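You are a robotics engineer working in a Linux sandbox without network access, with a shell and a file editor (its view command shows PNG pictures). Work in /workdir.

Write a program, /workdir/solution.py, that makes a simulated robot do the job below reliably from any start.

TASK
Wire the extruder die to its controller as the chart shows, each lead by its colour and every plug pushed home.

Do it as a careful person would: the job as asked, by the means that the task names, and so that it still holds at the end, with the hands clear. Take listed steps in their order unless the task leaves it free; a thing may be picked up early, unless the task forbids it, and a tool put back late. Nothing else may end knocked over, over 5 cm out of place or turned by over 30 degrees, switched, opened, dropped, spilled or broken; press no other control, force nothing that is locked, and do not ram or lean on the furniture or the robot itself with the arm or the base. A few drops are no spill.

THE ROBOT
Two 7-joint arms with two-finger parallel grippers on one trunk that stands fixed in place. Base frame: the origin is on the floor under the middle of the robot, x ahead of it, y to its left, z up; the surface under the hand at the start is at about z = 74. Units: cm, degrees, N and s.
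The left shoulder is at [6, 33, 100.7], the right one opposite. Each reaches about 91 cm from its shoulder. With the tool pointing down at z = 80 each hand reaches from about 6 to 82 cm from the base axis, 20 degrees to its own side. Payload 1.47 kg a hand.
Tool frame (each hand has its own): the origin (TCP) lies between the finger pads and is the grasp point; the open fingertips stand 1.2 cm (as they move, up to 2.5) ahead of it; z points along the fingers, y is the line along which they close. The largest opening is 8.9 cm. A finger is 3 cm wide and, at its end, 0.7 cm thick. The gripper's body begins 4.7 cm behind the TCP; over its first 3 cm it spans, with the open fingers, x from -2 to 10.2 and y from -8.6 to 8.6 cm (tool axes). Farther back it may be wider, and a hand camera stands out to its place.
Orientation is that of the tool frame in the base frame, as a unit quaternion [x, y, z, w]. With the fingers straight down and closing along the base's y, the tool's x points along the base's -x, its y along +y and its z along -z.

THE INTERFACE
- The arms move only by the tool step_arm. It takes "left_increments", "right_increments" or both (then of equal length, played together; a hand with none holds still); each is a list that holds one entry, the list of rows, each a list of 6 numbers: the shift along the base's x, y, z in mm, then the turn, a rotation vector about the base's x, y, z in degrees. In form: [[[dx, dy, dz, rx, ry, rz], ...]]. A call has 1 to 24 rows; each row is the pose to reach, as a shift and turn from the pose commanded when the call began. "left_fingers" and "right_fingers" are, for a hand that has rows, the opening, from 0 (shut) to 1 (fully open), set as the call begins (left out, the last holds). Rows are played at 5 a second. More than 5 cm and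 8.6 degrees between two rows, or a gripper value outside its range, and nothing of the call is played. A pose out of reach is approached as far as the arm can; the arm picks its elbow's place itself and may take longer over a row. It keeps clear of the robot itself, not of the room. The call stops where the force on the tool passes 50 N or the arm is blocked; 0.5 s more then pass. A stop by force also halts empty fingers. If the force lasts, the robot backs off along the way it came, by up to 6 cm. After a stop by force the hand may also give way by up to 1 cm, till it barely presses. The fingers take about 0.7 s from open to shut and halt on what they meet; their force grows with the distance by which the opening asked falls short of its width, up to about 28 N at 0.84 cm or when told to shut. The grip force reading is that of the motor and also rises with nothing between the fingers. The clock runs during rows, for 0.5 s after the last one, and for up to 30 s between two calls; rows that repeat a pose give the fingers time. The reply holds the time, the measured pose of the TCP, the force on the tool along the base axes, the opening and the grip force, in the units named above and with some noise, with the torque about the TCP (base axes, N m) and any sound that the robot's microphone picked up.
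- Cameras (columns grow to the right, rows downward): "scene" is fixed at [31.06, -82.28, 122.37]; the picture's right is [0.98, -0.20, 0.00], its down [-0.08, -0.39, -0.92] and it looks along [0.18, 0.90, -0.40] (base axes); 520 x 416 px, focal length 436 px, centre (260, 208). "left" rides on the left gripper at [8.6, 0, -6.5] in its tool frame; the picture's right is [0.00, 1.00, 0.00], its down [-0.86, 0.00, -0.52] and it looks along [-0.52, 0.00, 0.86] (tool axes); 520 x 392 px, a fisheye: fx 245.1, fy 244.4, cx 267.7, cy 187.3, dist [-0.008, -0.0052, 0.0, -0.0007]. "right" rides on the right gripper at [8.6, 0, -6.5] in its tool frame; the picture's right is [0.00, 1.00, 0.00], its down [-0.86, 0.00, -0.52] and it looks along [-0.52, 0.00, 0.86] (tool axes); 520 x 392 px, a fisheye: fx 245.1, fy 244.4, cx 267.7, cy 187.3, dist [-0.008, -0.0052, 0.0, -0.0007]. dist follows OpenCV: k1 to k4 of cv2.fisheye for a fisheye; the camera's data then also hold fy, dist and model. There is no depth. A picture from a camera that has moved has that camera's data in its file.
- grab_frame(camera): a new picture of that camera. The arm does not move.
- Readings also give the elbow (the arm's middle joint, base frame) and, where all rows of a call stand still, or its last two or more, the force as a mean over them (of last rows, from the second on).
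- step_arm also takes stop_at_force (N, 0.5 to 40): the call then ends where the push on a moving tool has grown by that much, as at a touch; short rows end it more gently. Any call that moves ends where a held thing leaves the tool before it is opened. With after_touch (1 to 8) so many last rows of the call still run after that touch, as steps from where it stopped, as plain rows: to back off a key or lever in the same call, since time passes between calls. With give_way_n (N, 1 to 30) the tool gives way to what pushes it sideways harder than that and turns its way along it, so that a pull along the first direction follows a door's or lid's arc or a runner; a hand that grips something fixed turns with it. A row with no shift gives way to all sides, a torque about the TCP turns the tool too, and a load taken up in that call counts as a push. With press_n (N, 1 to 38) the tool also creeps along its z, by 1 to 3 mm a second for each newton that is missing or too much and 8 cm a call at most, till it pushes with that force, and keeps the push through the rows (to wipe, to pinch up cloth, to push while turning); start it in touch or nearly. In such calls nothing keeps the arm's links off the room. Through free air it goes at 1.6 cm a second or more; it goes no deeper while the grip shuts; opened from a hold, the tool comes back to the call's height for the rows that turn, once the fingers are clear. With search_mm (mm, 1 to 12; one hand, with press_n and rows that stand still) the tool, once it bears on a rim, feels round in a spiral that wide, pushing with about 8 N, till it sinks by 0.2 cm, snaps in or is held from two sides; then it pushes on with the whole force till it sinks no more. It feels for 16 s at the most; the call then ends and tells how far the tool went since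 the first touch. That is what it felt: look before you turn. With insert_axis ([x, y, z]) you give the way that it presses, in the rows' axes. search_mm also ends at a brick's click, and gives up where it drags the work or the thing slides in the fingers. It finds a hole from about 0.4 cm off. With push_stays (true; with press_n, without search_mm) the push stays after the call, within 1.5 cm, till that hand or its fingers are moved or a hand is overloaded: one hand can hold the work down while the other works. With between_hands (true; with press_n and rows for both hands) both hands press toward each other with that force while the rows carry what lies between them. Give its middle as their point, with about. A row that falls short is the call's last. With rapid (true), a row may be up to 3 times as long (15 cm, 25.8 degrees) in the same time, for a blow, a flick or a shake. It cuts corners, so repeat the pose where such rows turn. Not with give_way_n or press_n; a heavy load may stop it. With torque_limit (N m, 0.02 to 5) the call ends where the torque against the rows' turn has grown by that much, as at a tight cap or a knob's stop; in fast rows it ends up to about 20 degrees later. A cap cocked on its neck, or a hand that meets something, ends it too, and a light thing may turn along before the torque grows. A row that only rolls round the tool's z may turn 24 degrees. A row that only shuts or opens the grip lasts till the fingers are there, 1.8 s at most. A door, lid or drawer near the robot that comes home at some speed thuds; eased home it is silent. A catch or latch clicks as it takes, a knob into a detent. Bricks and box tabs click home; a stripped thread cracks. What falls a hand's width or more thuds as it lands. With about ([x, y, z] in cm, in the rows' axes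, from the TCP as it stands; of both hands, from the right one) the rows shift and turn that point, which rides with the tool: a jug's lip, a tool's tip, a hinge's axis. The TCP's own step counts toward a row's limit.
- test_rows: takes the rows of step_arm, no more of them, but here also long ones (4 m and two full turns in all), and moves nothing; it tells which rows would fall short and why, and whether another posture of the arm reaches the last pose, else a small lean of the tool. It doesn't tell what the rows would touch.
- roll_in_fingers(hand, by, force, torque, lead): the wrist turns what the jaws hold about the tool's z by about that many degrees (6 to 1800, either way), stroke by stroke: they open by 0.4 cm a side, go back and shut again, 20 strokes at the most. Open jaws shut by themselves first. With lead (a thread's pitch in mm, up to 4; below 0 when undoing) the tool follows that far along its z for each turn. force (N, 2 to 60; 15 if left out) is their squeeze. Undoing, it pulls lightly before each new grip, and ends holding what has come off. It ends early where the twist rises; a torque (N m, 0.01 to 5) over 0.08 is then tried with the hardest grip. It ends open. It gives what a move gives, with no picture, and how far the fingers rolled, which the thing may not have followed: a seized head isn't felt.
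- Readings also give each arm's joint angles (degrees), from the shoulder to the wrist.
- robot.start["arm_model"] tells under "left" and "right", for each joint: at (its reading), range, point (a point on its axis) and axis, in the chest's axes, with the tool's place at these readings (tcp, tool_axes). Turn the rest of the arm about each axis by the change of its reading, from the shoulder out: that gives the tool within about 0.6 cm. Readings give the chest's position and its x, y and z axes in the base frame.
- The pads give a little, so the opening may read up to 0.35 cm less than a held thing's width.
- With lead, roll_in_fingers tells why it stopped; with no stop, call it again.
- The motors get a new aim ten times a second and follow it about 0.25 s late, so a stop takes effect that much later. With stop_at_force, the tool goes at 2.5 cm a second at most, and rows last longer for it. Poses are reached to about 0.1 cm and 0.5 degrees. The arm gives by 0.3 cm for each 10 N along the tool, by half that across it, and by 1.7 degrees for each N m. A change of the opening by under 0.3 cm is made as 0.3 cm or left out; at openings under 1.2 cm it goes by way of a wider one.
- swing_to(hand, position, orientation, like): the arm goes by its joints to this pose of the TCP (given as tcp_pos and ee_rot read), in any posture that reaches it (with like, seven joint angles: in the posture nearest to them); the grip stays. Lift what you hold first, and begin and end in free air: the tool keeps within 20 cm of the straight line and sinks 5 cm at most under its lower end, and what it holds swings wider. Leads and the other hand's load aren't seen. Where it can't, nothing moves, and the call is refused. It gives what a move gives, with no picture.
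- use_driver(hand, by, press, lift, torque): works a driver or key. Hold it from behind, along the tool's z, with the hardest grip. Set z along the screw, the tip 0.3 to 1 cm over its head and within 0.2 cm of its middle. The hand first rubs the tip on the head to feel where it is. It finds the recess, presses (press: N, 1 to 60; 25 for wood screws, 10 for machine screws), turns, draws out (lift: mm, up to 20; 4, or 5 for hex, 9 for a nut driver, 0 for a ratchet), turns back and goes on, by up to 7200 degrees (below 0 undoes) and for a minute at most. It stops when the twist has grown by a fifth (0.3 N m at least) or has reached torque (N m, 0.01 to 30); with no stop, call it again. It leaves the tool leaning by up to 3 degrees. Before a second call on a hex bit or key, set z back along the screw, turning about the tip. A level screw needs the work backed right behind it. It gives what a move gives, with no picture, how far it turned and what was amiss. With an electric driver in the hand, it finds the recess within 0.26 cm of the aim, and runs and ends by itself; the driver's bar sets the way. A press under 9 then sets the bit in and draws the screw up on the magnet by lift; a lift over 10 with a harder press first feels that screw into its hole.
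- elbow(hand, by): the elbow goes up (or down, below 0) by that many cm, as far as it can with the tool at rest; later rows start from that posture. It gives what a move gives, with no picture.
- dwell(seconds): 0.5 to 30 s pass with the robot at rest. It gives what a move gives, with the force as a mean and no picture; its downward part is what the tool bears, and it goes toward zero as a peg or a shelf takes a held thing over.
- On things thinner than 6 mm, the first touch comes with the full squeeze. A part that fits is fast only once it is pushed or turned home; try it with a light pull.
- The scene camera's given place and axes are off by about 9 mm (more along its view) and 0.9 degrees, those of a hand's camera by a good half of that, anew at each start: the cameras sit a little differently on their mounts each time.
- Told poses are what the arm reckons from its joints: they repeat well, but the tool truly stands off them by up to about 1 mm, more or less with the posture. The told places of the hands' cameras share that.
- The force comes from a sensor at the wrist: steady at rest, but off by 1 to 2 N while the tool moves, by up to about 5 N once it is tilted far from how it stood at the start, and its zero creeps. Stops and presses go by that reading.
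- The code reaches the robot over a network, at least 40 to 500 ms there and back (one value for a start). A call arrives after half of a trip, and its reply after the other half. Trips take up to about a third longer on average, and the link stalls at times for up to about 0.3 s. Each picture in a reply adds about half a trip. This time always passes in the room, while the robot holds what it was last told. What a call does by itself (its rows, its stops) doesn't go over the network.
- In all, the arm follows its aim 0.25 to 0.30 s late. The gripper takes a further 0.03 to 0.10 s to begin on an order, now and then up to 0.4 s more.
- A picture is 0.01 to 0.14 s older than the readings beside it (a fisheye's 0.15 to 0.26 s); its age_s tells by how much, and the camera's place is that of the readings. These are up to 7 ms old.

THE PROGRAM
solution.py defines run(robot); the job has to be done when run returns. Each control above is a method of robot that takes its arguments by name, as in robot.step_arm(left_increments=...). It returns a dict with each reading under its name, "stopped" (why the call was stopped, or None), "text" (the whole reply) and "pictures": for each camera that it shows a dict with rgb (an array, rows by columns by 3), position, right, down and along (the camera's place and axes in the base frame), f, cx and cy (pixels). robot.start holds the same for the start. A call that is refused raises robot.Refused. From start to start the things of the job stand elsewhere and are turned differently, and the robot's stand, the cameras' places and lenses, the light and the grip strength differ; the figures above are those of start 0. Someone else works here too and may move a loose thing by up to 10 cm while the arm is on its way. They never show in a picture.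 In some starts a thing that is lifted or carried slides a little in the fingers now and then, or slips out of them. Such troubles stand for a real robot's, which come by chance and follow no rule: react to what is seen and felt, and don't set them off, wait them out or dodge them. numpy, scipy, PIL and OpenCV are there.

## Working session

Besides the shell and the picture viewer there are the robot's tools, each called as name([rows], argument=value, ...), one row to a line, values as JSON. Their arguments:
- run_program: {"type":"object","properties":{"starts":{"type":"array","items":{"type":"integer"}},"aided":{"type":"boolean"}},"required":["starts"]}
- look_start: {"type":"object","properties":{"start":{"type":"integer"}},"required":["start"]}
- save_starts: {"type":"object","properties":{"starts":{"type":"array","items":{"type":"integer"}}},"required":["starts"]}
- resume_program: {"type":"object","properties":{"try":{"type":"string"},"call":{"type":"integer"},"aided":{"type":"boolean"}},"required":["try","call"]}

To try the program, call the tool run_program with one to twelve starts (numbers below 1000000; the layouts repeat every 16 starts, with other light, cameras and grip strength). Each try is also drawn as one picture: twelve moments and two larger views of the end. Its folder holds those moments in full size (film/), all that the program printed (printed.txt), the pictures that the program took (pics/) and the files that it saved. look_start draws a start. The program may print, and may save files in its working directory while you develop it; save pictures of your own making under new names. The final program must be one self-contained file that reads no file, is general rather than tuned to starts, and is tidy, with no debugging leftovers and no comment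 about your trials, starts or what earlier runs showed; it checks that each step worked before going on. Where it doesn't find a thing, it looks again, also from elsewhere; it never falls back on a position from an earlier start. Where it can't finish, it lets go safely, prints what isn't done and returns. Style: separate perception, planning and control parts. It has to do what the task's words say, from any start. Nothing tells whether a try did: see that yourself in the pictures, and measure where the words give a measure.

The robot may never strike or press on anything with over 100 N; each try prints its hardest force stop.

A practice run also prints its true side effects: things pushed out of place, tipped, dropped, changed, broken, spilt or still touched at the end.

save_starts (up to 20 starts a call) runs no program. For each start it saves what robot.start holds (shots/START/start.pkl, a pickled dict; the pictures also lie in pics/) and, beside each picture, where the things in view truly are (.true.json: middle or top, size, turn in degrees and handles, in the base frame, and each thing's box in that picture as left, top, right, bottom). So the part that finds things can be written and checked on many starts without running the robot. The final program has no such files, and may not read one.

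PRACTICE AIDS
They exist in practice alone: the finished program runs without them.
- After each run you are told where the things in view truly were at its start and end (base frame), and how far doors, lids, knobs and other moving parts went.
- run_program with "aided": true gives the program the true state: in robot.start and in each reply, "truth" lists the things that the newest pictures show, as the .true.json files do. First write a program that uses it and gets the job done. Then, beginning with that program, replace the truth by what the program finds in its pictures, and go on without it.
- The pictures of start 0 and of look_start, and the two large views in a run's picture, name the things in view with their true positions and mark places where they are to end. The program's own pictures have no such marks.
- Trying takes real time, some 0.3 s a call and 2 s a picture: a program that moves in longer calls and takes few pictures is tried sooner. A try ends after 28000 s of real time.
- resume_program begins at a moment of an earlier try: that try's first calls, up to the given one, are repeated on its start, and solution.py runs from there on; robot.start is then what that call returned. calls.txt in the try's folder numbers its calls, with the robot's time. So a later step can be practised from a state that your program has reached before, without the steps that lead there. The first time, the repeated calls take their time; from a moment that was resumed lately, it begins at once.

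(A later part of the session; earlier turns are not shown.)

```bash
cd /workdir && sed -n 330,570p src/g_job.py
```

```text
    def descend(self, arm, plug, grip):
        """Go down to a grip, slowly where a box is near."""
        is_tight = room_for(grip, self.boxes()) < 1.3
        high, low = (grip.tool.shifted(-back * grip.tool.axes[:, 2]) for back in (9.0, 8.5 if is_tight else 1.6))
        arm.go([*route(arm.pose, high, arm.gap, self.boxes(), arm.outward), low], 2.5, grip.gap)
        if arm.feel_toward(grip.tool, 4.0, 0.5 if is_tight else 0.3) > 0.3:
            self.failed_grips.append(grip)
            raise Setback(f"something is under the fingers at the {plug.colour} plug")

    def hook_away(self, arm, plug, grip):
        """Draw a lead away from a box with the shut fingers."""
        self.descend(arm, plug, grip)
        self.failed_grips.append(grip)
        away = -heading(tool_yaw(grip.tool))
        arm.feel_toward(grip.tool.shifted((4.0 + distance(grip.place, plug.middle) / 4) * away), 6.0, 0.5)
        arm.go([arm.pose.shifted(-0.5 * away), arm.pose.shifted(9.0 * UP)], 1.5)

    def take(self, arm, plug, grip):
        self.descend(arm, plug, grip)
        arm.set_fingers(0.0, sink=(grip.gap - grip.width) / 2 * abs(grip.tool.axes[2, 1]))
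        if abs(arm.gap - grip.width) > (0.15 if grip.kind == "exact" else 0.75) or arm.gap < 0.15:
            self.failed_grips.append(grip)
            raise Setback(f"the fingers closed to {arm.gap:.2f} cm at the {plug.colour} plug")
        arm.held = arm.pose.inverse().carrying(plug.pose)
        if grip.kind == "exact":
            arm.held = Pose(arm.held.at * [1, 0, 1], arm.pose.axes.T @ attitude(tool_yaw(arm.pose)))

    def carry(self, arm, goal, rise):
        """Lift what the hand holds and bring it down to the goal from rise above it."""
        width = arm.gap
        over = goal.shifted(rise * UP)
        lifted = arm.pose.shifted(-max(2.5, over.at[2] - arm.pose.at[2]) * arm.pose.axes[:, 2])
        stopped = arm.follow([lifted, *route(lifted, over, width, self.boxes(), arm.outward), goal], arm.CARRYING)
        if arm.gap < width - 0.25:
            arm.held = None
            raise Setback("the plug slipped out of the fingers")
        if stopped:
            raise Setback(f"the {arm.side} hand was stopped with the plug: {stopped}")

    def lay_aside(self, station, colour, makes_way=False):
        """Lay the plug that the hand holds on a bare part of the bench that no plugged lead arches over."""
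        arm, other = station.arm, self.other(station)
        arches = [(each, name) for each in self.stations for name in (COLOURS if makes_way else each.seated)
                  if name != colour]

        def drawback(points):
            buried = np.max([each.arch(name, points) + 2.0 for each, name in arches] + [0.0 * points[..., 0]], axis=0)
            taut = distance(points, other.home_of(colour).middle) - (LEAD_LENGTH - 8.0)
            return 0.5 * np.sqrt(buried) + np.maximum(0.0, taut) * (colour in other.seated)

        station.moves[colour] += 1
        near = arm.pose.to_world(arm.held.at)
        spots = clear_spots(station.overview, arm.bench_z, near, self.boxes(), colour, drawback)
        poses = [laying_pose(arm.pose, arm.gap, arm.held, spot, arm.outward, arm.bench_z + 0.1) for spot in spots]
        down = choose_laying(poses, arm.held, colour, self.boxes())
        down = made_clear(down, arm.gap + 1.1, self.boxes(), -station.panel.inward)
        self.make_room(station, down.at)
        self.carry(arm, down.shifted(1.2 * UP), 5.5 if any(each.seated for each in self.stations) else 2.5)
        arm.feel_toward(down, 3.0)
        self.let_go(arm)

    def let_go(self, arm):
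        arm.set_fingers(max(arm.gap, min(arm.gap + 1.0, 2.9)))
        arm.held = None
        arm.follow([arm.pose.shifted(-9.0 * arm.pose.axes[:, 2])], 1.5)

    def is_fast(self, arm, inward):
        """Whether the held plug stays in its socket under a light pull."""
        start = arm.pose.at
        for _ in range(2):
            arm.feel_toward(arm.pose.shifted(-0.6 * inward), 3.0, 0.06)
            if arm.force @ inward > 1.5:
                break
        return (start - arm.pose.at) @ inward < 0.2

    def push_home(self, station, colour):
        """Feel the held plug into its socket and push it past the catch; returns whether it is fast.

        The push is one of limited length, so that a box that gives way to it can't go far.
        """
        arm, inward = station.arm, station.panel.inward
        tip = arm.pose.carrying(arm.held).to_world([BODY_LENGTH / 2 + PLUG_TYPES[colour].pin, 0.0, 0.0])
        reply = arm.step([arm.pose] * 3, press_n=9.0, search_mm=5.0, insert_axis=inward.tolist(),
                         about=(tip - arm.pose.at).tolist())
        short = (station.home_of(colour).middle - arm.pose.to_world(arm.held.at)) @ inward
        if not reply["stopped"] and short > CATCH_DEPTH + 0.2:
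            return False
        for _ in range(2):
            if heard("snap", reply):
                return True
            reply = arm.step([arm.pose.shifted(depth * inward) for depth in (0.3, 0.6, 0.8, 1.0, 1.0, 1.0, 0.6, CATCH_DEPTH)])
        return heard("snap", reply) or self.is_fast(arm, inward)

    def plug_in(self, station, colour):
        arm, inward = station.arm, station.panel.inward
        seat = plugging_pose(station.home_of(colour), self.other(station).panel.housing())
        if seat is None:
            raise Setback(f"there is no room for the hand at the {colour} socket of the {station.name}")
        home = seat.carrying(arm.held.inverse())
        before = home.shifted(-(PLUG_TYPES[colour].pin + 0.3) * inward)
        self.make_room(station, home.at)
        self.carry(arm, before.shifted(-2.0 * inward), 2.5)
        arm.feel_toward(before, 5.0)
        self.finish_plug(station, colour)

    def finish_plug(self, station, colour):
        arm = station.arm
        if not self.push_home(station, colour):
            arm.go([arm.pose.shifted(-4.0 * station.panel.inward)], 1.0)
            raise Setback(f"the {colour} plug didn't go into the {station.name}")
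        station.seated.append(colour)
        self.let_go(arm)

    def deal_with(self, station, plug, grip, makes_way):
        """Plug a plug in or, where that can't be done yet, move it."""
        self.make_room(station, plug.middle)
        plug, grip = self.look_closely(station, plug, grip)
        if grip.kind == "hook":
            self.hook_away(station.arm, plug, grip)
            return
        self.take(station.arm, plug, grip)
        if grip.kind == "exact" and not makes_way:
            self.plug_in(station, plug.colour)
        else:
            self.lay_aside(station, plug.colour, makes_way)

    def reseat(self, station, plug):
        """Push home a plug that stands out of its socket."""
        self.take(station.arm, plug, exact_grip(plug, plug.kind.width + 1.0))
        self.finish_plug(station, plug.colour)

    def unplug(self, station, plug):
        arm = station.arm
        self.make_room(station, plug.middle)
        self.take(arm, plug, exact_grip(plug, plug.kind.width + 1.0))
        station.seated.remove(plug.colour)
        arm.go([arm.pose.shifted(-3.5 * station.panel.inward)], arm.CAREFUL)
        self.lay_aside(station, plug.colour, makes_way=True)

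    def attempt(self, action, station, plug, *arguments):
        """Do something with a plug; after a setback lay it down and lift the hand clear."""
        arm = station.arm
        try:
            action(station, plug, *arguments)
            self.phantoms.clear()
            return
        except Setback as setback:
            print(f"Trying again: {setback}.")
            station.setbacks[plug.colour] += 1
        was_holding = arm.held is not None
        try:
            if was_holding:
                self.lay_aside(station, plug.colour)
        except Setback as setback:
            print(f"While the {plug.colour} plug was laid down, {setback}.")
        if arm.held is not None or arm.fingertip_height() < arm.bench_z + 8.0:
            self.let_go(arm)
        if was_holding:
            retried(self.survey, station)

    # --- the job as a whole ---

    def inspect(self, station):
        """Look whether the plugs in a box are still home, and push home again any that isn't."""
        arm, view = station.arm, self.survey(station)
        sight = Sight(view, gripper_blocks(arm.pose, arm.gap))
        outs = {colour: standing_out(sight, station.home_of(colour)) for colour in sorted(station.seated)}
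        usual = np.clip(np.median([out for out in outs.values() if out is not None] or [0.0]), -0.25, 0.25)
        for colour, out in outs.items():
            if out is None or out > usual + 0.6 * CATCH_DEPTH:
                station.seated.remove(colour)
                home = station.home_of(colour)
                if find_hole(view, station.panel, station.sockets[colour], 0.3) is None:
                    self.attempt(self.reseat, station, replace(home, middle=home.pose.to_world([-(out or 0.0), 0, 0])))

    def begin_anew(self):
        """Take the plugs out of a box whose last ones can't be got at, for their leads may lie over those."""
        station = self.open_ends()[0][0]
        if station.was_emptied:
            raise Setback("no plug that is still wanted can be found and gripped")
        station.was_emptied = True
        for colour in station.seated[::-1]:
            self.overlook(station)
            self.attempt(self.unplug, station, station.home_of(colour))
        station.setbacks, station.moves = dict.fromkeys(COLOURS, 0), dict.fromkeys(COLOURS, 0)
        self.failed_grips.clear()

    def wire(self):
        """Plug in one end after another, till all ten have been seen to be home."""
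        arms = [station.arm for station in self.stations]
        for station, colour in self.open_ends():
            retried(self.shift_neighbour, station, colour)
        for _ in range(MOST_ATTEMPTS):
            if not self.open_ends() or any(arm.heard_pop for arm in arms):
                for arm in arms:
                    arm.heard_pop = False
                for station in self.stations:
                    retried(self.inspect, station)
            if not self.open_ends():
                if not any(arm.heard_pop for arm in arms):
                    return
            elif choice := retried(self.next_choice):
                self.attempt(self.deal_with, choice.station, choice.plug, choice.grip, choice.makes_way)
            else:
                self.begin_anew()

    def withdraw(self):
        """Lift both hands clear of the work."""
        for station in self.stations:
            try:
                if station.panel:
                    retried(self.rise_over, station)
            except Setback as setback:
                print(f"Not done: the {station.arm.side} hand isn't withdrawn, as {setback}.")


def retried(action, *arguments, tries=3):
    for tries_left in reversed(range(tries)):
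        try:
            return action(*arguments)
        except Setback as setback:
            if not tries_left:
                raise
            print(f"Trying again: {setback}.")


def run(robot):
    job = Wiring(robot)
    try:
        job.prepare()
        job.wire()
    except Setback as setback:
        print(f"Stopping: {setback}.")
    job.withdraw()
    for station, colour in job.open_ends():
        print(f"Not done: the {colour} lead isn't plugged into the {station.name} on the {station.arm.side}.")
```

```bash
cd /workdir && cat src/c_plug.py; cat dev/wrap.py; cat dev/mk.sh dev/exp.sh dev/sum.sh dev/off.py dev/ed.py
```

```text
# ----------------------------------------------------------------------------
# Perception: leads and plugs
# ----------------------------------------------------------------------------
TINTS = {"red": (0.70, 0.26, 0.25), "green": (0.23, 0.45, 0.28),
         "yellow": (0.89, 0.76, 0.29), "blue": (0.23, 0.35, 0.53)}


@dataclass(frozen=True)
class Plug:
    """A plug by the middle of its body and the way its pin points."""
    colour: str
    middle: np.ndarray
    yaw: float
    pitch: float = 0.0

    @property
    def kind(self):
        return PLUG_TYPES[self.colour]

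    @property
    def pose(self):
        return Pose(self.middle, attitude(self.yaw, self.pitch))

    def is_same(self, other):
        return other.colour == self.colour and distance(other.middle, self.middle) < 2.5

    def block(self):
        half = np.array([BODY_LENGTH, self.kind.width, BODY_HEIGHT]) / 2
        return Block(self.pose, tuple(-half - [RELIEF_LENGTH / 2, 0, 0]), tuple(half + [self.kind.pin / 2, 0, 0]))

    def body(self):
        half = np.array([BODY_LENGTH, self.kind.width, BODY_HEIGHT]) / 2
        signs = np.array(list(itertools.product((-1, 1), repeat=3)))
        return self.pose.to_world(np.concatenate(
            [signs * (half - BODY_ROUNDING * inset) for inset in 0.8 * (1 - np.eye(3))]))

    def relief(self):
        ring = np.array([heading(angle) for angle in range(0, 360, 45)])[:, [2, 0, 1]]
        ends = (-BODY_LENGTH / 2, -BODY_LENGTH / 2 - RELIEF_LENGTH)
        return self.pose.to_world(np.concatenate(
            [ring * radius + [end, 0, 0] for end, radius in zip(ends, RELIEF_RADII)]))


def colour_shares(view):
    """Images that are 1 where the view shows each lead's colour, and one for pale grey."""
    rgb = blur(view.rgb, 0.7) + 4.0
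    grey = rgb.mean(axis=2)
    ratios = rgb / grey[..., None]
    for cast in (0.35, 0.12):
        neutral = (np.abs(ratios - 1).max(axis=2) < cast) & (grey > 60) & (rgb.max(axis=2) < 250)
        if neutral.any():
            ratios = ratios / np.median(ratios[neutral], axis=0)
    chroma = ratios / ratios.mean(axis=2, keepdims=True) - 1
    saturation = np.linalg.norm(chroma, axis=2) + 1e-6
    surround = blur(cv2.morphologyEx(grey, cv2.MORPH_CLOSE, np.ones((45, 45))), 5.0)
    lightness = grey / surround
    shares = {}
    for colour, tint in TINTS.items():
        pure = np.array(tint) / np.mean(tint) - 1
        amount = chroma @ pure / (pure @ pure)
        likeness = amount * np.linalg.norm(pure) / saturation
        shares[colour] = ramp(amount, 0.15, 0.65) * ramp(likeness, 0.78, 0.9) * ramp(grey, 12, 20)
    shares["black"] = ramp(lightness, 0.6, 0.3) * ramp(saturation, 0.3, 0.17)
    pale = (saturation < 0.15) & (lightness > 0.55) & (grey > 0.33 * np.percentile(grey, 85))
    return {colour: share.astype(np.float32) for colour, share in shares.items()}, pale.astype(np.uint8)


def colour_strands(view, width):
    """Images that are 1 where a line of each lead's colour, narrower than width, lies on a paler ground.

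    A thin cable is told by the light that it takes from the ground, which holds however blurred it is.
    """
    rgb = blur(view.rgb, 0.9) + 4.0
    taken = 1 - rgb / blur(cv2.morphologyEx(rgb, cv2.MORPH_CLOSE, disc(width // 2)), 2.0)
    strength = ramp(taken.max(axis=2), 0.1, 0.25)
    spectra = 1 - np.array([TINTS.get(colour, (0.0, 0.0, 0.0)) for colour in COLOURS])
    nearest = (blur(taken, 1.0) @ (spectra / np.linalg.norm(spectra, axis=1, keepdims=True)).T).argmax(axis=2)
    return {colour: strength * (nearest == k) for k, colour in enumerate(COLOURS)}


class Sight:
    """A view sorted into lead colours and bare bench, but for what the given blocks cover.

    Its shares keep to the outlines of the plugs; its leads also hold the faintest cables.
    """

    def __init__(self, view, covers):
        self.view = view
        covered = np.zeros(view.rgb.shape[:2], np.uint8)
        for block in covers:
            points = block.surface(2.0)
            points = points[view.pose.to_local(points)[:, 2] > 1.0]
            if len(points):
                cv2.fillConvexPoly(covered, cv2.convexHull(view.project(points).astype(np.int32)), 1)
        shares, pale = colour_shares(view)
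        plug_size = int(np.clip(2.0 * view.focal[0] / (view.pose.at[2] - BENCH_Z), 8, 28))
        pale = cv2.morphologyEx(pale, cv2.MORPH_OPEN, disc(1))
        bench = cv2.morphologyEx(np.pad(pale, 30), cv2.MORPH_CLOSE, disc(plug_size))[30:-30, 30:-30]
        self.open = (cv2.dilate(covered, disc(3)) == 0).astype(np.float32)
        self.bench = self.open * bench
        self.bare = self.open * pale
        self.shares = {colour: share * self.open for colour, share in shares.items()}
        self.leads = {colour: np.maximum(strand * self.open, self.shares[colour])
                      for colour, strand in colour_strands(view, 2 * plug_size // 3).items()}

    def others(self, colour):
        return np.max([share for name, share in self.shares.items() if name != colour], axis=0)

    def lead_at(self, colour, points):
        return self.view.sample(self.leads[colour], points)


def plug_silhouette(view, plug, pixels, swell=0.0):
    depth = np.maximum(*(inside_by(view.project(part), pixels) for part in (plug.body(), plug.relief())))
    return 0.5 + 0.5 * np.tanh((depth + swell) / 1.3)


def plug_window(sight, plug):
    """The pixels round a plug, its colour's share of them and how far each can be trusted."""
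    view = sight.view
    outline = view.project(Block(plug.pose, (-1.3, -0.8, -0.3), (1.6, 0.8, 0.3)).corners(0.75))
    low = np.clip(outline.min(axis=0), 0, None).astype(int)
    high = np.minimum(outline.max(axis=0), np.array(view.rgb.shape[1::-1]) - 1).astype(int)
    pixels = np.stack(grid(range(low[0], high[0] + 1), range(low[1], high[1] + 1)), axis=-1).reshape(-1, 2)
    pixels = pixels[inside_by(outline, pixels) > 0]
    at = tuple(pixels.astype(int).T[::-1])
    crossed = blur(sight.others(plug.colour), 0.8)[at] * (0.5 if plug.colour == "black" else 1.0)
    return pixels, sight.shares[plug.colour][at], sight.open[at] * (1 - crossed)


def fit_plug(sights, plug, slack=(1.0, 1.0, 0.01, 20.0, 0.1)):
    """Fit a plug's outline to the sights; slack is the doubt in x, y, z, yaw and pitch.

    Returns the plug and how well it matches, from 0 to 1.
    """
    def unpack(x):
        change = x[:5] * slack
        return Plug(plug.colour, plug.middle + change[:3], wrap(plug.yaw + change[3]), plug.pitch + change[4])

    def errors(x, windows):
        return np.concatenate([(plug_silhouette(sight.view, unpack(x), pixels, x[5]) - share) * trust
                               for sight, (pixels, share, trust) in zip(sights, windows)] + [x * 0.7])

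    x = np.zeros(6)
    for _ in range(2):
        windows = [plug_window(sight, unpack(x)) for sight in sights]
        x = least_squares(lambda y: errors(y - 1, windows), x + 1, diff_step=1e-3, max_nfev=12, xtol=1e-3).x - 1
    matches = []
    for sight, (pixels, share, trust) in zip(sights, windows):
        model = plug_silhouette(sight.view, unpack(x), pixels, np.clip(x[5], -1, 1))
        whole = cv2.contourArea(cv2.convexHull(sight.view.project(unpack(x).body()).astype(np.float32)))
        union = (np.maximum(model, share) * trust).sum()
        matches.append((np.minimum(model, share) * trust).sum() / max(union, 0.8 * whole))
    return unpack(x), min(matches)


def cable_behind(sight, plug):
    """How surely a cable of the plug's colour leaves its back."""
    bend, back = grid(steps(-0.16, 0.16, 0.02), steps(0.0, 2.4, 0.2))
    path = np.stack([-BODY_LENGTH / 2 - 0.5 - back, bend * back ** 2, -0.1 * back], axis=-1)
    return sight.lead_at(plug.colour, plug.pose.to_world(path)).mean(axis=0).max()


def thick_spots(sight, colour, level):
    """Places on a level where the colour is thicker than a cable and smaller than a hand."""
    cell = 0.15
    eye = sight.view.pose.at
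    reach = min(1.2 * (eye[2] - level), 48.0)
    x, y = grid(eye[0] + steps(-reach, reach, cell), eye[1] + steps(-reach, reach, cell))
    points = np.stack([x, y, np.full_like(x, level)], axis=-1)
    share = sight.view.sample(sight.shares[colour] * sight.bench, points)
    thick = blur(share, 0.45 / cell)
    peaks = (thick == cv2.dilate(thick, np.ones((15, 15)))) & (thick > 0.52)
    bare, visible = (cv2.blur(sight.view.sample(image, points), (45, 45)) for image in (sight.bare, sight.open))
    peaks &= (bare > 0.55 * visible) & (np.hypot(x - eye[0], y - eye[1]) < reach)
    return points[peaks][np.argsort(-thick[peaks])][:8]


def plug_at(sight, colour, spot):
    """The plug that best explains a thick spot, and how well it matches."""
    along, across = grid(steps(-2.2, 2.2, 0.2), steps(-1.1, 1.1, 0.2))
    template = np.where((np.abs(along) < BODY_LENGTH / 2) & (np.abs(across) < 0.65), 1.0, -0.7)
    flat = np.stack([along, across, np.zeros_like(along)], axis=-1)
    guesses = [Plug(colour, spot + shift * heading(yaw), yaw) for yaw in range(0, 180, 15) for shift in (-0.6, 0, 0.6)]
    share = sight.shares[colour]
    guess = max(guesses, key=lambda plug: (sight.view.sample(share, plug.pose.to_world(flat)) * template).sum())
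    fits = [fit_plug([sight], replace(guess, yaw=guess.yaw + turn)) for turn in (0, 180)]
    return max(fits, key=lambda fit: fit[1] + 0.3 * cable_behind(sight, fit[0]))


def find_plugs(sight, bench_z):
    """The plugs that lie on the bench, as (plug, match), best first."""
    found = [plug_at(sight, colour, spot) for colour in COLOURS
             for spot in thick_spots(sight, colour, bench_z + BODY_HEIGHT / 2)]
    plugs = []
    for plug, match in sorted(found, key=lambda entry: -entry[1]):
        is_new = not any(plug.is_same(other) for other, _ in plugs)
        if match > 0.55 and is_new and cable_behind(sight, plug) > 0.3:
            plugs.append((plug, match))
    return plugs


def trace_cable(sight, plug, bench_z, length=22.0, stride=0.5):
    """Poses on the cable behind a plug, each with its x along the cable toward the plug."""
    at, yaw = plug.pose.to_world([-BODY_LENGTH / 2 - RELIEF_LENGTH, 0, 0]), plug.yaw
    at[2] = bench_z + CABLE_RADIUS + 0.1
    trace = []
    for _ in range(int(length / stride)):
        turns = steps(-24, 24, 3)
        ahead = at - np.array([heading(yaw + turn) for turn in turns])[:, None] * steps(0.3, 1.5, 0.2)[:, None]
        support = blur(sight.lead_at(plug.colour, ahead).mean(axis=1)[None], 1.5)[0]
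        if support.max() < 0.2:
            break
        yaw += turns[support.argmax()]
        at = at - stride * heading(yaw)
        trace.append(Pose(at, attitude(yaw)))
    return trace



def standing_out(sight, home):
    """How far a plug stands out of its place in a socket, or None if it isn't seen there."""
    guesses = [replace(home, middle=home.pose.to_world([-out, 0.0, 0.0])) for out in (0.0, 0.8)]
    plug, match = max((fit_plug([sight], guess, (0.5, 0.5, 0.01, 3.0, 0.1)) for guess in guesses), key=lambda fit: fit[1])
    return -home.pose.to_local(plug.middle)[0] if match > 0.45 else None




# ======================= DEV WRAPPER (not in the final file) =======================
import pickle as _pk, traceback as _tb, time as _time
_LOG=open('log.txt','w',buffering=1)
_print=print
def log(*a): _print(*a,file=_LOG)
def print(*a):
    log('>>>',*a)
    if not str(a[0]).startswith('Trying'): _print(*[str(x)[:60] for x in a])
np.set_printoptions(precision=2,suppress=True,linewidth=200)
class _Proxy:
    def __init__(s,r): s.r=r; s.start=r.start; s.Refused=r.Refused; s.n=0; s.npic=0; s.truth=[]; s.clock=0
    def __getattr__(s,name):
        f=getattr(s.r,name)
        def g(**k):
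            R=f(**k); s.n+=1; s.clock=R.get('clock',s.clock)
            if R.get('truth'): s.truth=R['truth']
            if name=='grab_frame':
                s.npic+=1; c=k['camera']; p=dict(R['pictures'][c]); nm=f'v{s.n:03d}{c[0]}'
                cv2.imwrite(nm+'.png',p.pop('rgb')[...,::-1]); _pk.dump((p,R.get('truth')),open(nm+'.pk','wb')); s.lastpic=nm
                log(f'{s.n:3d} PIC {nm}')
            elif name=='step_arm':
                for h in ('left','right'):
                    if h+'_increments' in k:
                        Q=Rotation.from_quat(R[h+'_ee_rot']).as_matrix()
                        extra=[l.split('): ')[-1][:70] for l in R['text'].split('\n') if not l.startswith(('left','right','chest','clock','stops so far'))]
                        o={a:b for a,b in k.items() if a in('stop_at_force','press_n','search_mm',h+'_fingers')}
                        log(f"{s.n:3d} t{R['clock']:.0f} {h[0]} n{len(k[h+'_increments'][0])}",' '.join(f'{a.split("_")[0 if "fing" not in a else 1][:4]}={b:.2g}' for a,b in o.items()),np.array(R[h+'_tcp_pos']),'y%.0f l%.1f'%(wrap(yaw_of(Q[:,1])-90),np.degrees(np.arcsin(-Q[2,0]))),'F'+','.join('%.0f'%j for j in R[h+'_contact_force']),'g',R[h+'_finger_gap'],'J'+','.join('%.0f'%j for j in R[h+'_joint angles']),*[e[:40] for e in extra])
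            else: log(f'{s.n:3d}',name,k.get('hand'),R.get('stopped'),R.get(str(k.get('hand'))+'_joint angles'))
            return R
        return g
def _spy(cls,name,show):
    f=getattr(cls,name)
    def g(self,*a,**k):
        r=f(self,*a,**k)
        try: show(self,r,*a)
        except Exception: log(_tb.format_exc())
        return r
    setattr(cls,name,g)
def _P(p): return f'{p.colour} {p.middle} y{p.yaw:.0f} p{p.pitch:.0f}'
def _G(g): return g and f'{g.kind} gap{g.gap:.1f} w{g.width:.2f} c{g.cost:.2f} y{wrap(tool_yaw(g.tool)):.0f} roll{np.degrees(np.arcsin(g.tool.axes[2,1])):.0f} {g.tool.at}'
def _T(p):
    ts=[t for t in _R.truth if t['name']==p.colour+' plug']
    if not ts: return ''
    t=min(ts,key=lambda t:distance(t['centre'],p.middle)); y=t['yaw']+90
    m=np.array(t['centre'])+heading(y)*(1-p.kind.pin)/2
    return f'err {(p.middle-m)@attitude(p.yaw)} dy{wrap(p.yaw-y):.0f}'
_spy(Wiring,'next_choice',lambda s,r:r and log('=== NEXT',(r.station.name,_P(r.plug),_G(r.grip),_T(r.plug)),'MAKEWAY'*r.makes_way))
_spy(Wiring,'look_closely',lambda s,r,*a:log('--- CLOSE',_P(r[0]),_G(r[1]),_T(r[0])))
_spy(Wiring,'loose_plugs',lambda s,r:log('    loose',' | '.join(f'{p.colour[:3]} {p.middle[0]:.0f},{p.middle[1]:.0f},{p.yaw:.0f}' for p,_ in sorted(r,key=lambda e:e[0].colour))))
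_spy(Wiring,'feel_bench',lambda s,r,st:log('--- BENCH',st.arm.bench_z))
_spy(Wiring,'measure_panel',lambda s,r,st:log('--- PANEL',st.panel,st.arm.mount,np.array(st.hole_areas)))
_spy(Wiring,'read_wiring',lambda s,r:(log('--- CHART',[(t.name,t.sockets) for t in s.stations]),_pk.dump([(t.panel.middle,t.panel.yaw,t.arm.mount,t.arm.bench_z,t.labels,t.hole_areas,t.sockets,t.name,(t.near_strip,t.far_strip)) for t in s.stations],open('cal.pk','wb'))))
_ms=match_sockets
def match_sockets(*a):
    r=_ms(*a); log('    reading %.2f %.2f'%(r.merit,r.lead)); return r
_ph=Wiring.push_home
def _push(self,st,colour):
    r=_ph(self,st,colour); p=st.arm.pose.carrying(st.arm.held); h=st.home_of(colour).pose
    log('--- PUSH',st.name,colour,bool(r),'off',h.to_local(p.at),'turn',h.turn_to(p)@h.axes); return r
Wiring.push_home=_push
def _spyf(name,show):
    f=globals()[name]
    def g(*a,**k):
        r=f(*a,**k); show(r,*a); return r
    globals()[name]=g
_spyf('track_panel',lambda r,v,p,s:log('    track %.2f'%r[1],r[0].middle-p.middle,'%.1f'%(r[0].yaw-p.yaw)))
_spyf('standing_out',lambda r,s,h:log('--- OUT',h.colour,r and round(r,2)))
_spyf('choose_laying',lambda r,ps,h,*a:log('--- LAY',[p is r for p in ps].index(True),'to',r.to_world(h.at),'yaw %.0f'%wrap(tool_yaw(r))))
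_spy(Station,'is_in_place',lambda s,r:r or log('>>>','Trying NOTINPLACE',s.name))
_spy(Wiring,'begin_anew',lambda s,r:log('>>>','ANEW'))
MOST_ATTEMPTS=24
_run=run
def run(robot):
    global _R
    _R=_Proxy(robot); t=_time.time()
    try: _run(_R)
    except Exception: log(_tb.format_exc()); _print(_tb.format_exc()[-400:])
    log('END real %.0f s, clock %.0f, calls %d, pics %d'%(_time.time()-t,_R.clock,_R.n,_R.npic))
#!/bin/sh
cd /workdir; cat src/*.py dev/wrap.py > solution.py; python3 -m py_compile solution.py && echo built dev
#!/bin/sh
# dev/exp.sh file : solution = src + wrap + helpers + file (defines exp(job,robot))
cd /workdir; cat src/*.py dev/wrap.py > solution.py
cat >> solution.py <<'EOT'
def loadjob(robot,run):
    job=Wiring(robot)
    for st,(m,y,mount,bz,lab,ar,so,nm,ls) in zip(job.stations,_pk.load(open(f'/workdir/runs/{run}/cal.pk','rb'))):
        st.panel=Panel(m,y); st.arm.mount=mount; st.arm.bench_z=bz; st.labels=lab; st.hole_areas=ar; st.sockets=so; st.name=nm; st.near_strip,st.far_strip=ls if isinstance(ls,tuple) else (ls,ls)
    return job
def _run(robot): exp(robot)
EOT
cat $1 >> solution.py; python3 -m py_compile solution.py && echo built exp
#!/bin/sh
# compact summary of a run's log
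for d in "$@"; do echo "## $d"; python3 - "$d" <<'EOT'
import sys,re
L=open(f'/workdir/runs/{sys.argv[1]}/log.txt').read().split('\n'); out=''; call=''; outs=[]
for l in L:
    m=re.match(r'\s*(\d+) ',l)
    if m: call=m.group(1)
    if l.startswith('=== NEXT'):
        m=re.match(r"=== NEXT \('(\w)\w+', '(\w+) \[(.*?)\] y(\S+)",l)
        out+=f'\n{call} '+(f'{m.group(1)} {m.group(2)[:3]} '+','.join('%.0f'%float(x) for x in m.group(3).split()[:2])+f' y{m.group(4)}' if m else 'None')+' WAY'*('MAKEWAY' in l)
    elif l.startswith('--- CLOSE'):
        m=re.search(r'(\w+) gap(\S+) w(\S+) c(\S+) y(\S+) roll(\S+)',l)
        if m.group(1)!='exact': out+=f' {m.group(1)}(c{m.group(4)} r{m.group(6)})'
    elif l.startswith('--- PUSH'):
        m=re.search(r'(True|False) off \[(.*?)\]',l); out+=(' OK ' if m.group(1)=='True' else ' FAIL ')+(','.join('%.2f'%float(x) for x in m.group(2).split()) if m.group(1)!='True' or max(abs(float(x)) for x in m.group(2).split())>0.2 else '')
    elif l.startswith('--- LAY'): out+=' lay'+','.join('%.0f'%float(x) for x in re.search(r'to \[(.*?)\]',l).group(1).split()[:2])
    elif l.startswith('--- OUT'): out+=f' [{l.split()[2][:3]} {l.split()[3]}]'
    elif l.startswith('>>>'): out+=f' <{call} '+l[4:110].replace('Trying again: ','')+'>'
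    elif l.startswith('    track'):
        v=[float(x) for x in re.findall(r'-?\d+\.?\d*',l)]
        if v[0]<0.75 or max(abs(v[1]),abs(v[2]))>0.25 or abs(v[4])>1.2: out+=f' TRACK{v[0]},{v[1]},{v[2]},{v[4]}'
    elif l.startswith(('END','Traceback','  File')) or 'Error' in l: out+='\n'+l
    if 'heard' in l and 'snap' not in l: out+=f' {call}:'+l[l.index('heard'):][:20]
    if 'passed its limit' in l and m: out+=f' {call}:HARDSTOP'
    if 'swing_to' in l: out+=f' {call}:swing'
    if m and 'pres=' in l and 'sank' not in l: out+=' (nosink)'
print(out.strip())
EOT
done
from lib import *
class Dummy:
    start=pickle.load(open('/workdir/shots/0/start.pkl','rb'))
def loadjob(run):
    job=Wiring(Dummy())
    for st,(m,y,mount,bz,lab,ar,so,nm,ls) in zip(job.stations,pickle.load(open(f'/workdir/runs/{run}/cal.pk','rb'))):
        st.panel=Panel(m,y); st.arm.mount=mount; st.arm.bench_z=bz; st.labels=lab; st.hole_areas=ar; st.sockets=so; st.name=nm; st.near_strip,st.far_strip=ls if isinstance(ls,tuple) else (ls,ls)
    return job
CAM=np.array([[0,1,0],[-0.857,0,-0.515],[-0.515,0,0.857]]).T
def view(job,run,n,gap=8.88):
    R=f'/workdir/runs/{run}/'; p,t=pickle.load(open(R+n+'.pk','rb')); p['rgb']=cv2.imread(R+n+'.png')[...,::-1]
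    arm=job.stations['lr'.index(n[-1])].arm; v=View.of(p); A=v.pose.axes@CAM.T; A=Rotation.from_matrix(A).as_matrix()
    arm.pose=Pose(v.pose.at-A@CAMERA_IN_HAND,A); arm.gap=gap
    return v.remounted(arm.mount)
def P(p): return f'{p.colour} {p.middle} y{p.yaw:.0f}'
def G(g): return g and f'{g.kind} gap{g.gap:.1f} c{g.cost:.2f} y{wrap(tool_yaw(g.tool)):.0f} roll{np.degrees(np.arcsin(g.tool.axes[2,1])):.0f} {g.place}'
def overview(job,run,l,r):
    vs=[view(job,run,n) for n in (l,r)]
    for st,v in zip(job.stations,vs):
        st.arm.mount=np.zeros(6); st.arm.look=lambda v=v:v; st.overview=job.sight(st.arm)
    job.overlook=lambda *a,**k:None
    for st in job.stations: st.is_in_place=lambda:True
if __name__=='__main__':
    job=loadjob(sys.argv[1])
    for k,st in enumerate(job.stations): st.seated=[c for c in sys.argv[4+k].split(',') if c] if len(sys.argv)>4 else []
    overview(job,*sys.argv[1:4]); t=time.time()
    for c in job.wanted_plugs(): print(c.station.name,P(c.plug),G(c.grip))
    print('%.1fs'%(time.time()-t)); c=job.next_choice(); print('->',c.station.name,P(c.plug),G(c.grip),c.makes_way)
def sub(path, old, new):
    path='/workdir/src/'+[p for p in __import__('os').listdir('/workdir/src') if p.startswith(path)][0]
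    s=open(path).read()
    assert s.count(old)==1, (path, old, s.count(old))
    open(path,'w').write(s.replace(old,new))
```

```bash
cd /workdir && cat dev/t_shove.py; cat dev/lib.py | head -40; sed -n 1,70p src/b_panel.py; grep -n "" runs/017_start101/log.txt | sed -n 62,100p | cut -c1-190
```

```text
from off import *
job=loadjob('016_start101'); L,R=job.stations
for st in job.stations: st.panel=Panel(st.panel.middle*[1,1,0]+[0,0,78.9],st.panel.yaw)
t=time.time()
for st,c in job.open_ends():
    o=job.other(st); p=plugging_pose(st.home_of(c),o.panel.housing())
    print(st.name,c,p and round(np.degrees(np.arcsin(p.axes[2,1]))),shift_for_room(st.home_of(c),o.panel,st.arm.outward,6.0))
print(time.time()-t)
for off in (2.0,1.0,0.6,0.3,0):
    p=shoving_pose(R.panel,1,off); print(off,p.at,p.axes[:,2],[round(clearance(p,0.0,[b]),2) for b in job.boxes()],round(clearance(p.shifted(4*UP),0,job.boxes()),2))
import sys,glob,pickle,json,time,os
sys.path.insert(0,'/workdir/dev')
from mont import mont
SRC=''.join(open(f).read() for f in sorted(glob.glob('/workdir/src/*.py')))
open('/tmp/sol.py','w').write(SRC); sys.path.insert(0,'/tmp')
from sol import *
import sol
np.set_printoptions(precision=2,suppress=True,linewidth=200)
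def V(path): return View.of(pickle.load(open(path,'rb'))[0])
def bgr(a): return np.clip(a,0,255).astype(np.uint8)[...,::-1].copy()

# ----------------------------------------------------------------------------
# Perception: the socket panels
# ----------------------------------------------------------------------------
SOCKET_OFFSETS = (np.arange(SOCKETS) - (SOCKETS - 1) / 2) * SOCKET_PITCH
STRIP_CELL = 0.2


@dataclass(frozen=True)
class Panel:
    """A box's upright front: its middle socket, and the heading into the box."""
    middle: np.ndarray
    yaw: float

    @property
    def inward(self):
        return heading(self.yaw)

    def at(self, right, up=0.0, out=0.0):
        """Points by their place on the panel, as seen from the front."""
        right, up, out = (np.asarray(v, float)[..., None] for v in (right, up, out))
        return self.middle + right * heading(self.yaw - 90) + up * UP - out * self.inward

    def socket(self, index):
        return self.at(SOCKET_OFFSETS[index])

    def moved(self, right, out=0.0, turn=0.0):
        return Panel(self.at(right, 0.0, out), self.yaw + turn)

    def offset_to(self, other):
        """How far its sockets lie from those of another panel, at the most."""
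        return distance(self.at(SOCKET_OFFSETS), other.at(SOCKET_OFFSETS)).max()

    def housing(self):
        """Blocks that hold either kind of box."""
        return [Block(Pose(self.middle, attitude(self.yaw)), (setback, -BOX_WIDTH / 2, -SOCKET_HEIGHT),
                      (BOX_DEPTH, BOX_WIDTH / 2, height - SOCKET_HEIGHT))
                for setback, height in ((0.0, BOX_HEIGHT), (TOP_SETBACK, TOP_HEIGHT))]


def dark_spots(view):
    """Pixels of small round spots that are darker than their surroundings."""
    log_grey = np.log(view.grey + 8.0)
    roundness = np.zeros_like(log_grey)
    for sigma in (1.2, 2.0):
        smooth = blur(log_grey, sigma)
        xx, yy, xy = (cv2.Sobel(smooth, -1, *order) / 4 for order in ((2, 0), (0, 2), (1, 1)))
        weaker_bend = (xx + yy) / 2 - np.hypot((xx - yy) / 2, xy)
        roundness = np.maximum(roundness, weaker_bend * sigma ** 2)
    peaks = (roundness == cv2.dilate(roundness, disc(3))) & (roundness > 0.011) & (blur(view.grey, 4.0) > 25)
    return np.argwhere(peaks)[:, ::-1]


def panel_likeness(view, panel):
    """How clearly the view shows a row of holes with labels above and a blank face below."""
    right, up = grid(steps(-10, 10, 0.125), steps(-3.0, 2.6, 0.125))
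    face = blur(view.sample(view.grey, panel.at(right, up)), 1.0)
    shade = blur(np.median(face[up[:, 0] < 0.7], axis=0)[None], 8.0)
    darkness = 1 - face / (shade + 1.0)
    aside = np.abs(right[..., None] - SOCKET_OFFSETS)
    blank = (up < -1.1) | ((up < 0.5) & (aside.min(axis=2) > 1.2))
    detail = darkness - blur(darkness, 5.0)
    holes = sorted(detail[(aside[..., k] < 0.35) & (np.abs(up) < 0.35)].max() for k in range(SOCKETS))
    labels = darkness[(aside.min(axis=2) < 0.8) & (up > 1.3)].mean()
    if labels < 0.04:
        return 0.0
    return (holes[0] + holes[1]) / 2 / (detail[blank].std() + 0.004)


def find_panels(view, bench_z):
62:    reading 3.94 1.19
63:    reading -1.36 0.05
64:    reading -1.02 0.01
65:    reading 3.83 0.33
66:--- CHART [('die', {'red': 0, 'black': 2, 'green': 1, 'yellow': 3, 'blue': 4}), ('controller', {'red': 1, 'black': 0, 'green': 3, 'yellow': 2, 'blue': 4})]
67: 58 t80 r n9  [ 59.23 -36.87 113.91] y-0 l45.9 F0,0,-0 g 8.83 J76,-50,-59,123,-69,51,-140
68: 59 t82 l n9 fing=0 [62.72  2.88 93.25] y-2 l18.8 F0,0,0 g 0.0 J145,-49,-105,104,-58,42,-118
69: 60 t86 l n15 stop=4 [62.83  2.91 89.3 ] y-2 l18.8 F-0,0,0 g 0.0 J147,-51,-110,105,-63,38,-115
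70: 61 t91 l n21 stop=35 [63.07 -1.32 88.99] y-1 l18.5 F-6,22,2 g 0.0 J157,-52,-113,99,-63,40,-111
71: 62 t93 l n7  [62.32  1.38 93.53] y-3 l18.8 F0,0,0 g 0.0 J147,-49,-105,104,-59,42,-117
72:>>> Trying again: the left hand was stopped on its way: it fell short.
73: 63 t94 l n2 fing=0 [62.76  2.98 93.24] y-2 l19.1 F-0,0,0 g 0.0 J145,-49,-105,104,-59,42,-117
74: 64 t98 l n15 stop=4 [62.86  2.85 89.25] y-2 l18.6 F0,0,0 g 0.0 J148,-50,-110,105,-62,38,-116
75: 65 t102 l n20 stop=35 [62.77 -1.32 89.27] y-1 l18.4 F-13,27,8 g 0.0 J156,-52,-112,100,-63,41,-112
76: 66 t104 l n7  [62.68  1.46 93.31] y-2 l19.1 F-0,0,0 g 0.0 J147,-49,-106,103,-59,41,-116
77: 67 t106 l n8 fing=1 [ 52.89  21.13 106.92] y0 l-12.9 F0,0,0 g 8.87 J135,-40,-92,81,-32,106,-140
78: 68 t109 r n10 fing=1 [ 46.64 -11.13  92.89] y-2 l18.2 F-0,-0,0 g 8.83 J105,-23,-69,135,-46,48,-114
79: 69 PIC v069r
80:    track 0.99 [ 0.42 -3.04  0.  ] 3.1
81: 70 t112 r n4 fing=1 [ 57.18 -14.68  89.89] y1 l7.8 F-0,-0,-0 g 8.83 J138,-33,-109,112,-42,56,-133
82: 71 PIC v071r
83:    track 1.00 [ 0.05 -0.09  0.  ] 0.2
84: 72 t114 r n7  [ 57.13 -36.73  89.88] y1 l7.8 F0,-0,-0 g 8.83 J103,-32,-100,120,-40,53,-158
85: 73 t116 l n8 fing=0 [62.42 -0.03 93.29] y1 l18.4 F-0,0,0 g 0.0 J151,-48,-108,101,-59,43,-112
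86: 74 t120 l n15 stop=4 [62.46 -0.09 89.26] y1 l18.7 F-0,0,0 g 0.0 J154,-49,-113,103,-63,38,-108
87: 75 t123 l n10 stop=35 [62.62 -1.35 89.24] y2 l18.9 F-12,25,8 g 0.0 J157,-50,-114,101,-64,40,-107
88: 76 t124 l n5  [62.28 -1.39 93.29] y1 l18.9 F0,0,0 g 0.0 J153,-48,-108,101,-60,42,-110
89: 77 t127 l n8 fing=1 [ 52.94  21.22 106.99] y-0 l-13.0 F0,0,0 g 8.87 J135,-40,-92,81,-32,106,-141
90: 78 t129 r n8 fing=1 [ 47.08 -14.97  92.88] y1 l17.9 F0,0,-0 g 8.83 J88,-22,-60,139,-41,43,-125
91: 79 PIC v079r
92:    track 0.99 [ 0.01 -0.06  0.  ] -0.0
93: 80 t130 r n4 fing=1 [ 57.09 -14.68  89.92] y1 l7.9 F0,-0,0 g 8.83 J145,-25,-118,113,-33,52,-138
94: 81 PIC v081r
95:    track 0.99 [-0.04 -0.05  0.  ] 0.2
96: 82 t133 r n7  [ 57.08 -36.74  89.9 ] y1 l8.0 F0,-0,0 g 8.83 J107,-23,-107,121,-29,48,-165
97: 83 t135 l n8 fing=0 [62.41 -0.11 93.26] y1 l18.5 F-0,0,0 g 0.0 J151,-47,-108,102,-59,42,-111
98: 84 t139 l n15 stop=4 [62.49 -0.05 89.31] y1 l19.1 F-0,0,0 g 0.0 J154,-48,-114,103,-63,37,-108
99: 85 t141 l n10 stop=35 [62.59 -1.36 89.23] y2 l18.5 F-12,25,8 g 0.0 J157,-49,-114,100,-63,40,-107
100: 86 t143 l n5  [62.36 -1.42 93.26] y1 l18.8 F-0,0,0 g 0.0 J153,-48,-109,101,-60,42,-110
```

```bash
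cd /workdir; ls runs | tr '\n' ' '; ls shots | tr '\n' ' '
```

```text
002_start0 003_start0 003_start16 003_start32 004_start0 005_start0 006_start0 007_start0 008_start17 008_start18 008_start19 008_start20 008_start21 008_start22 008_start23 008_start24 008_start25 008_start26 008_start29 008_start48 009_start4 010_start4 011_start4 012_start4 013_start0 014_start52 014_start54 015_start51 015_start57 015_start68 015_start70 016_start101 016_start103 016_start104 016_start96 016_start97 016_start98 017_start101 017_start106 017_start107 017_start108 017_start96 017_start98 0 1 10 11 12 13 14 15 2 3 4 5 6 7 8 9 
```

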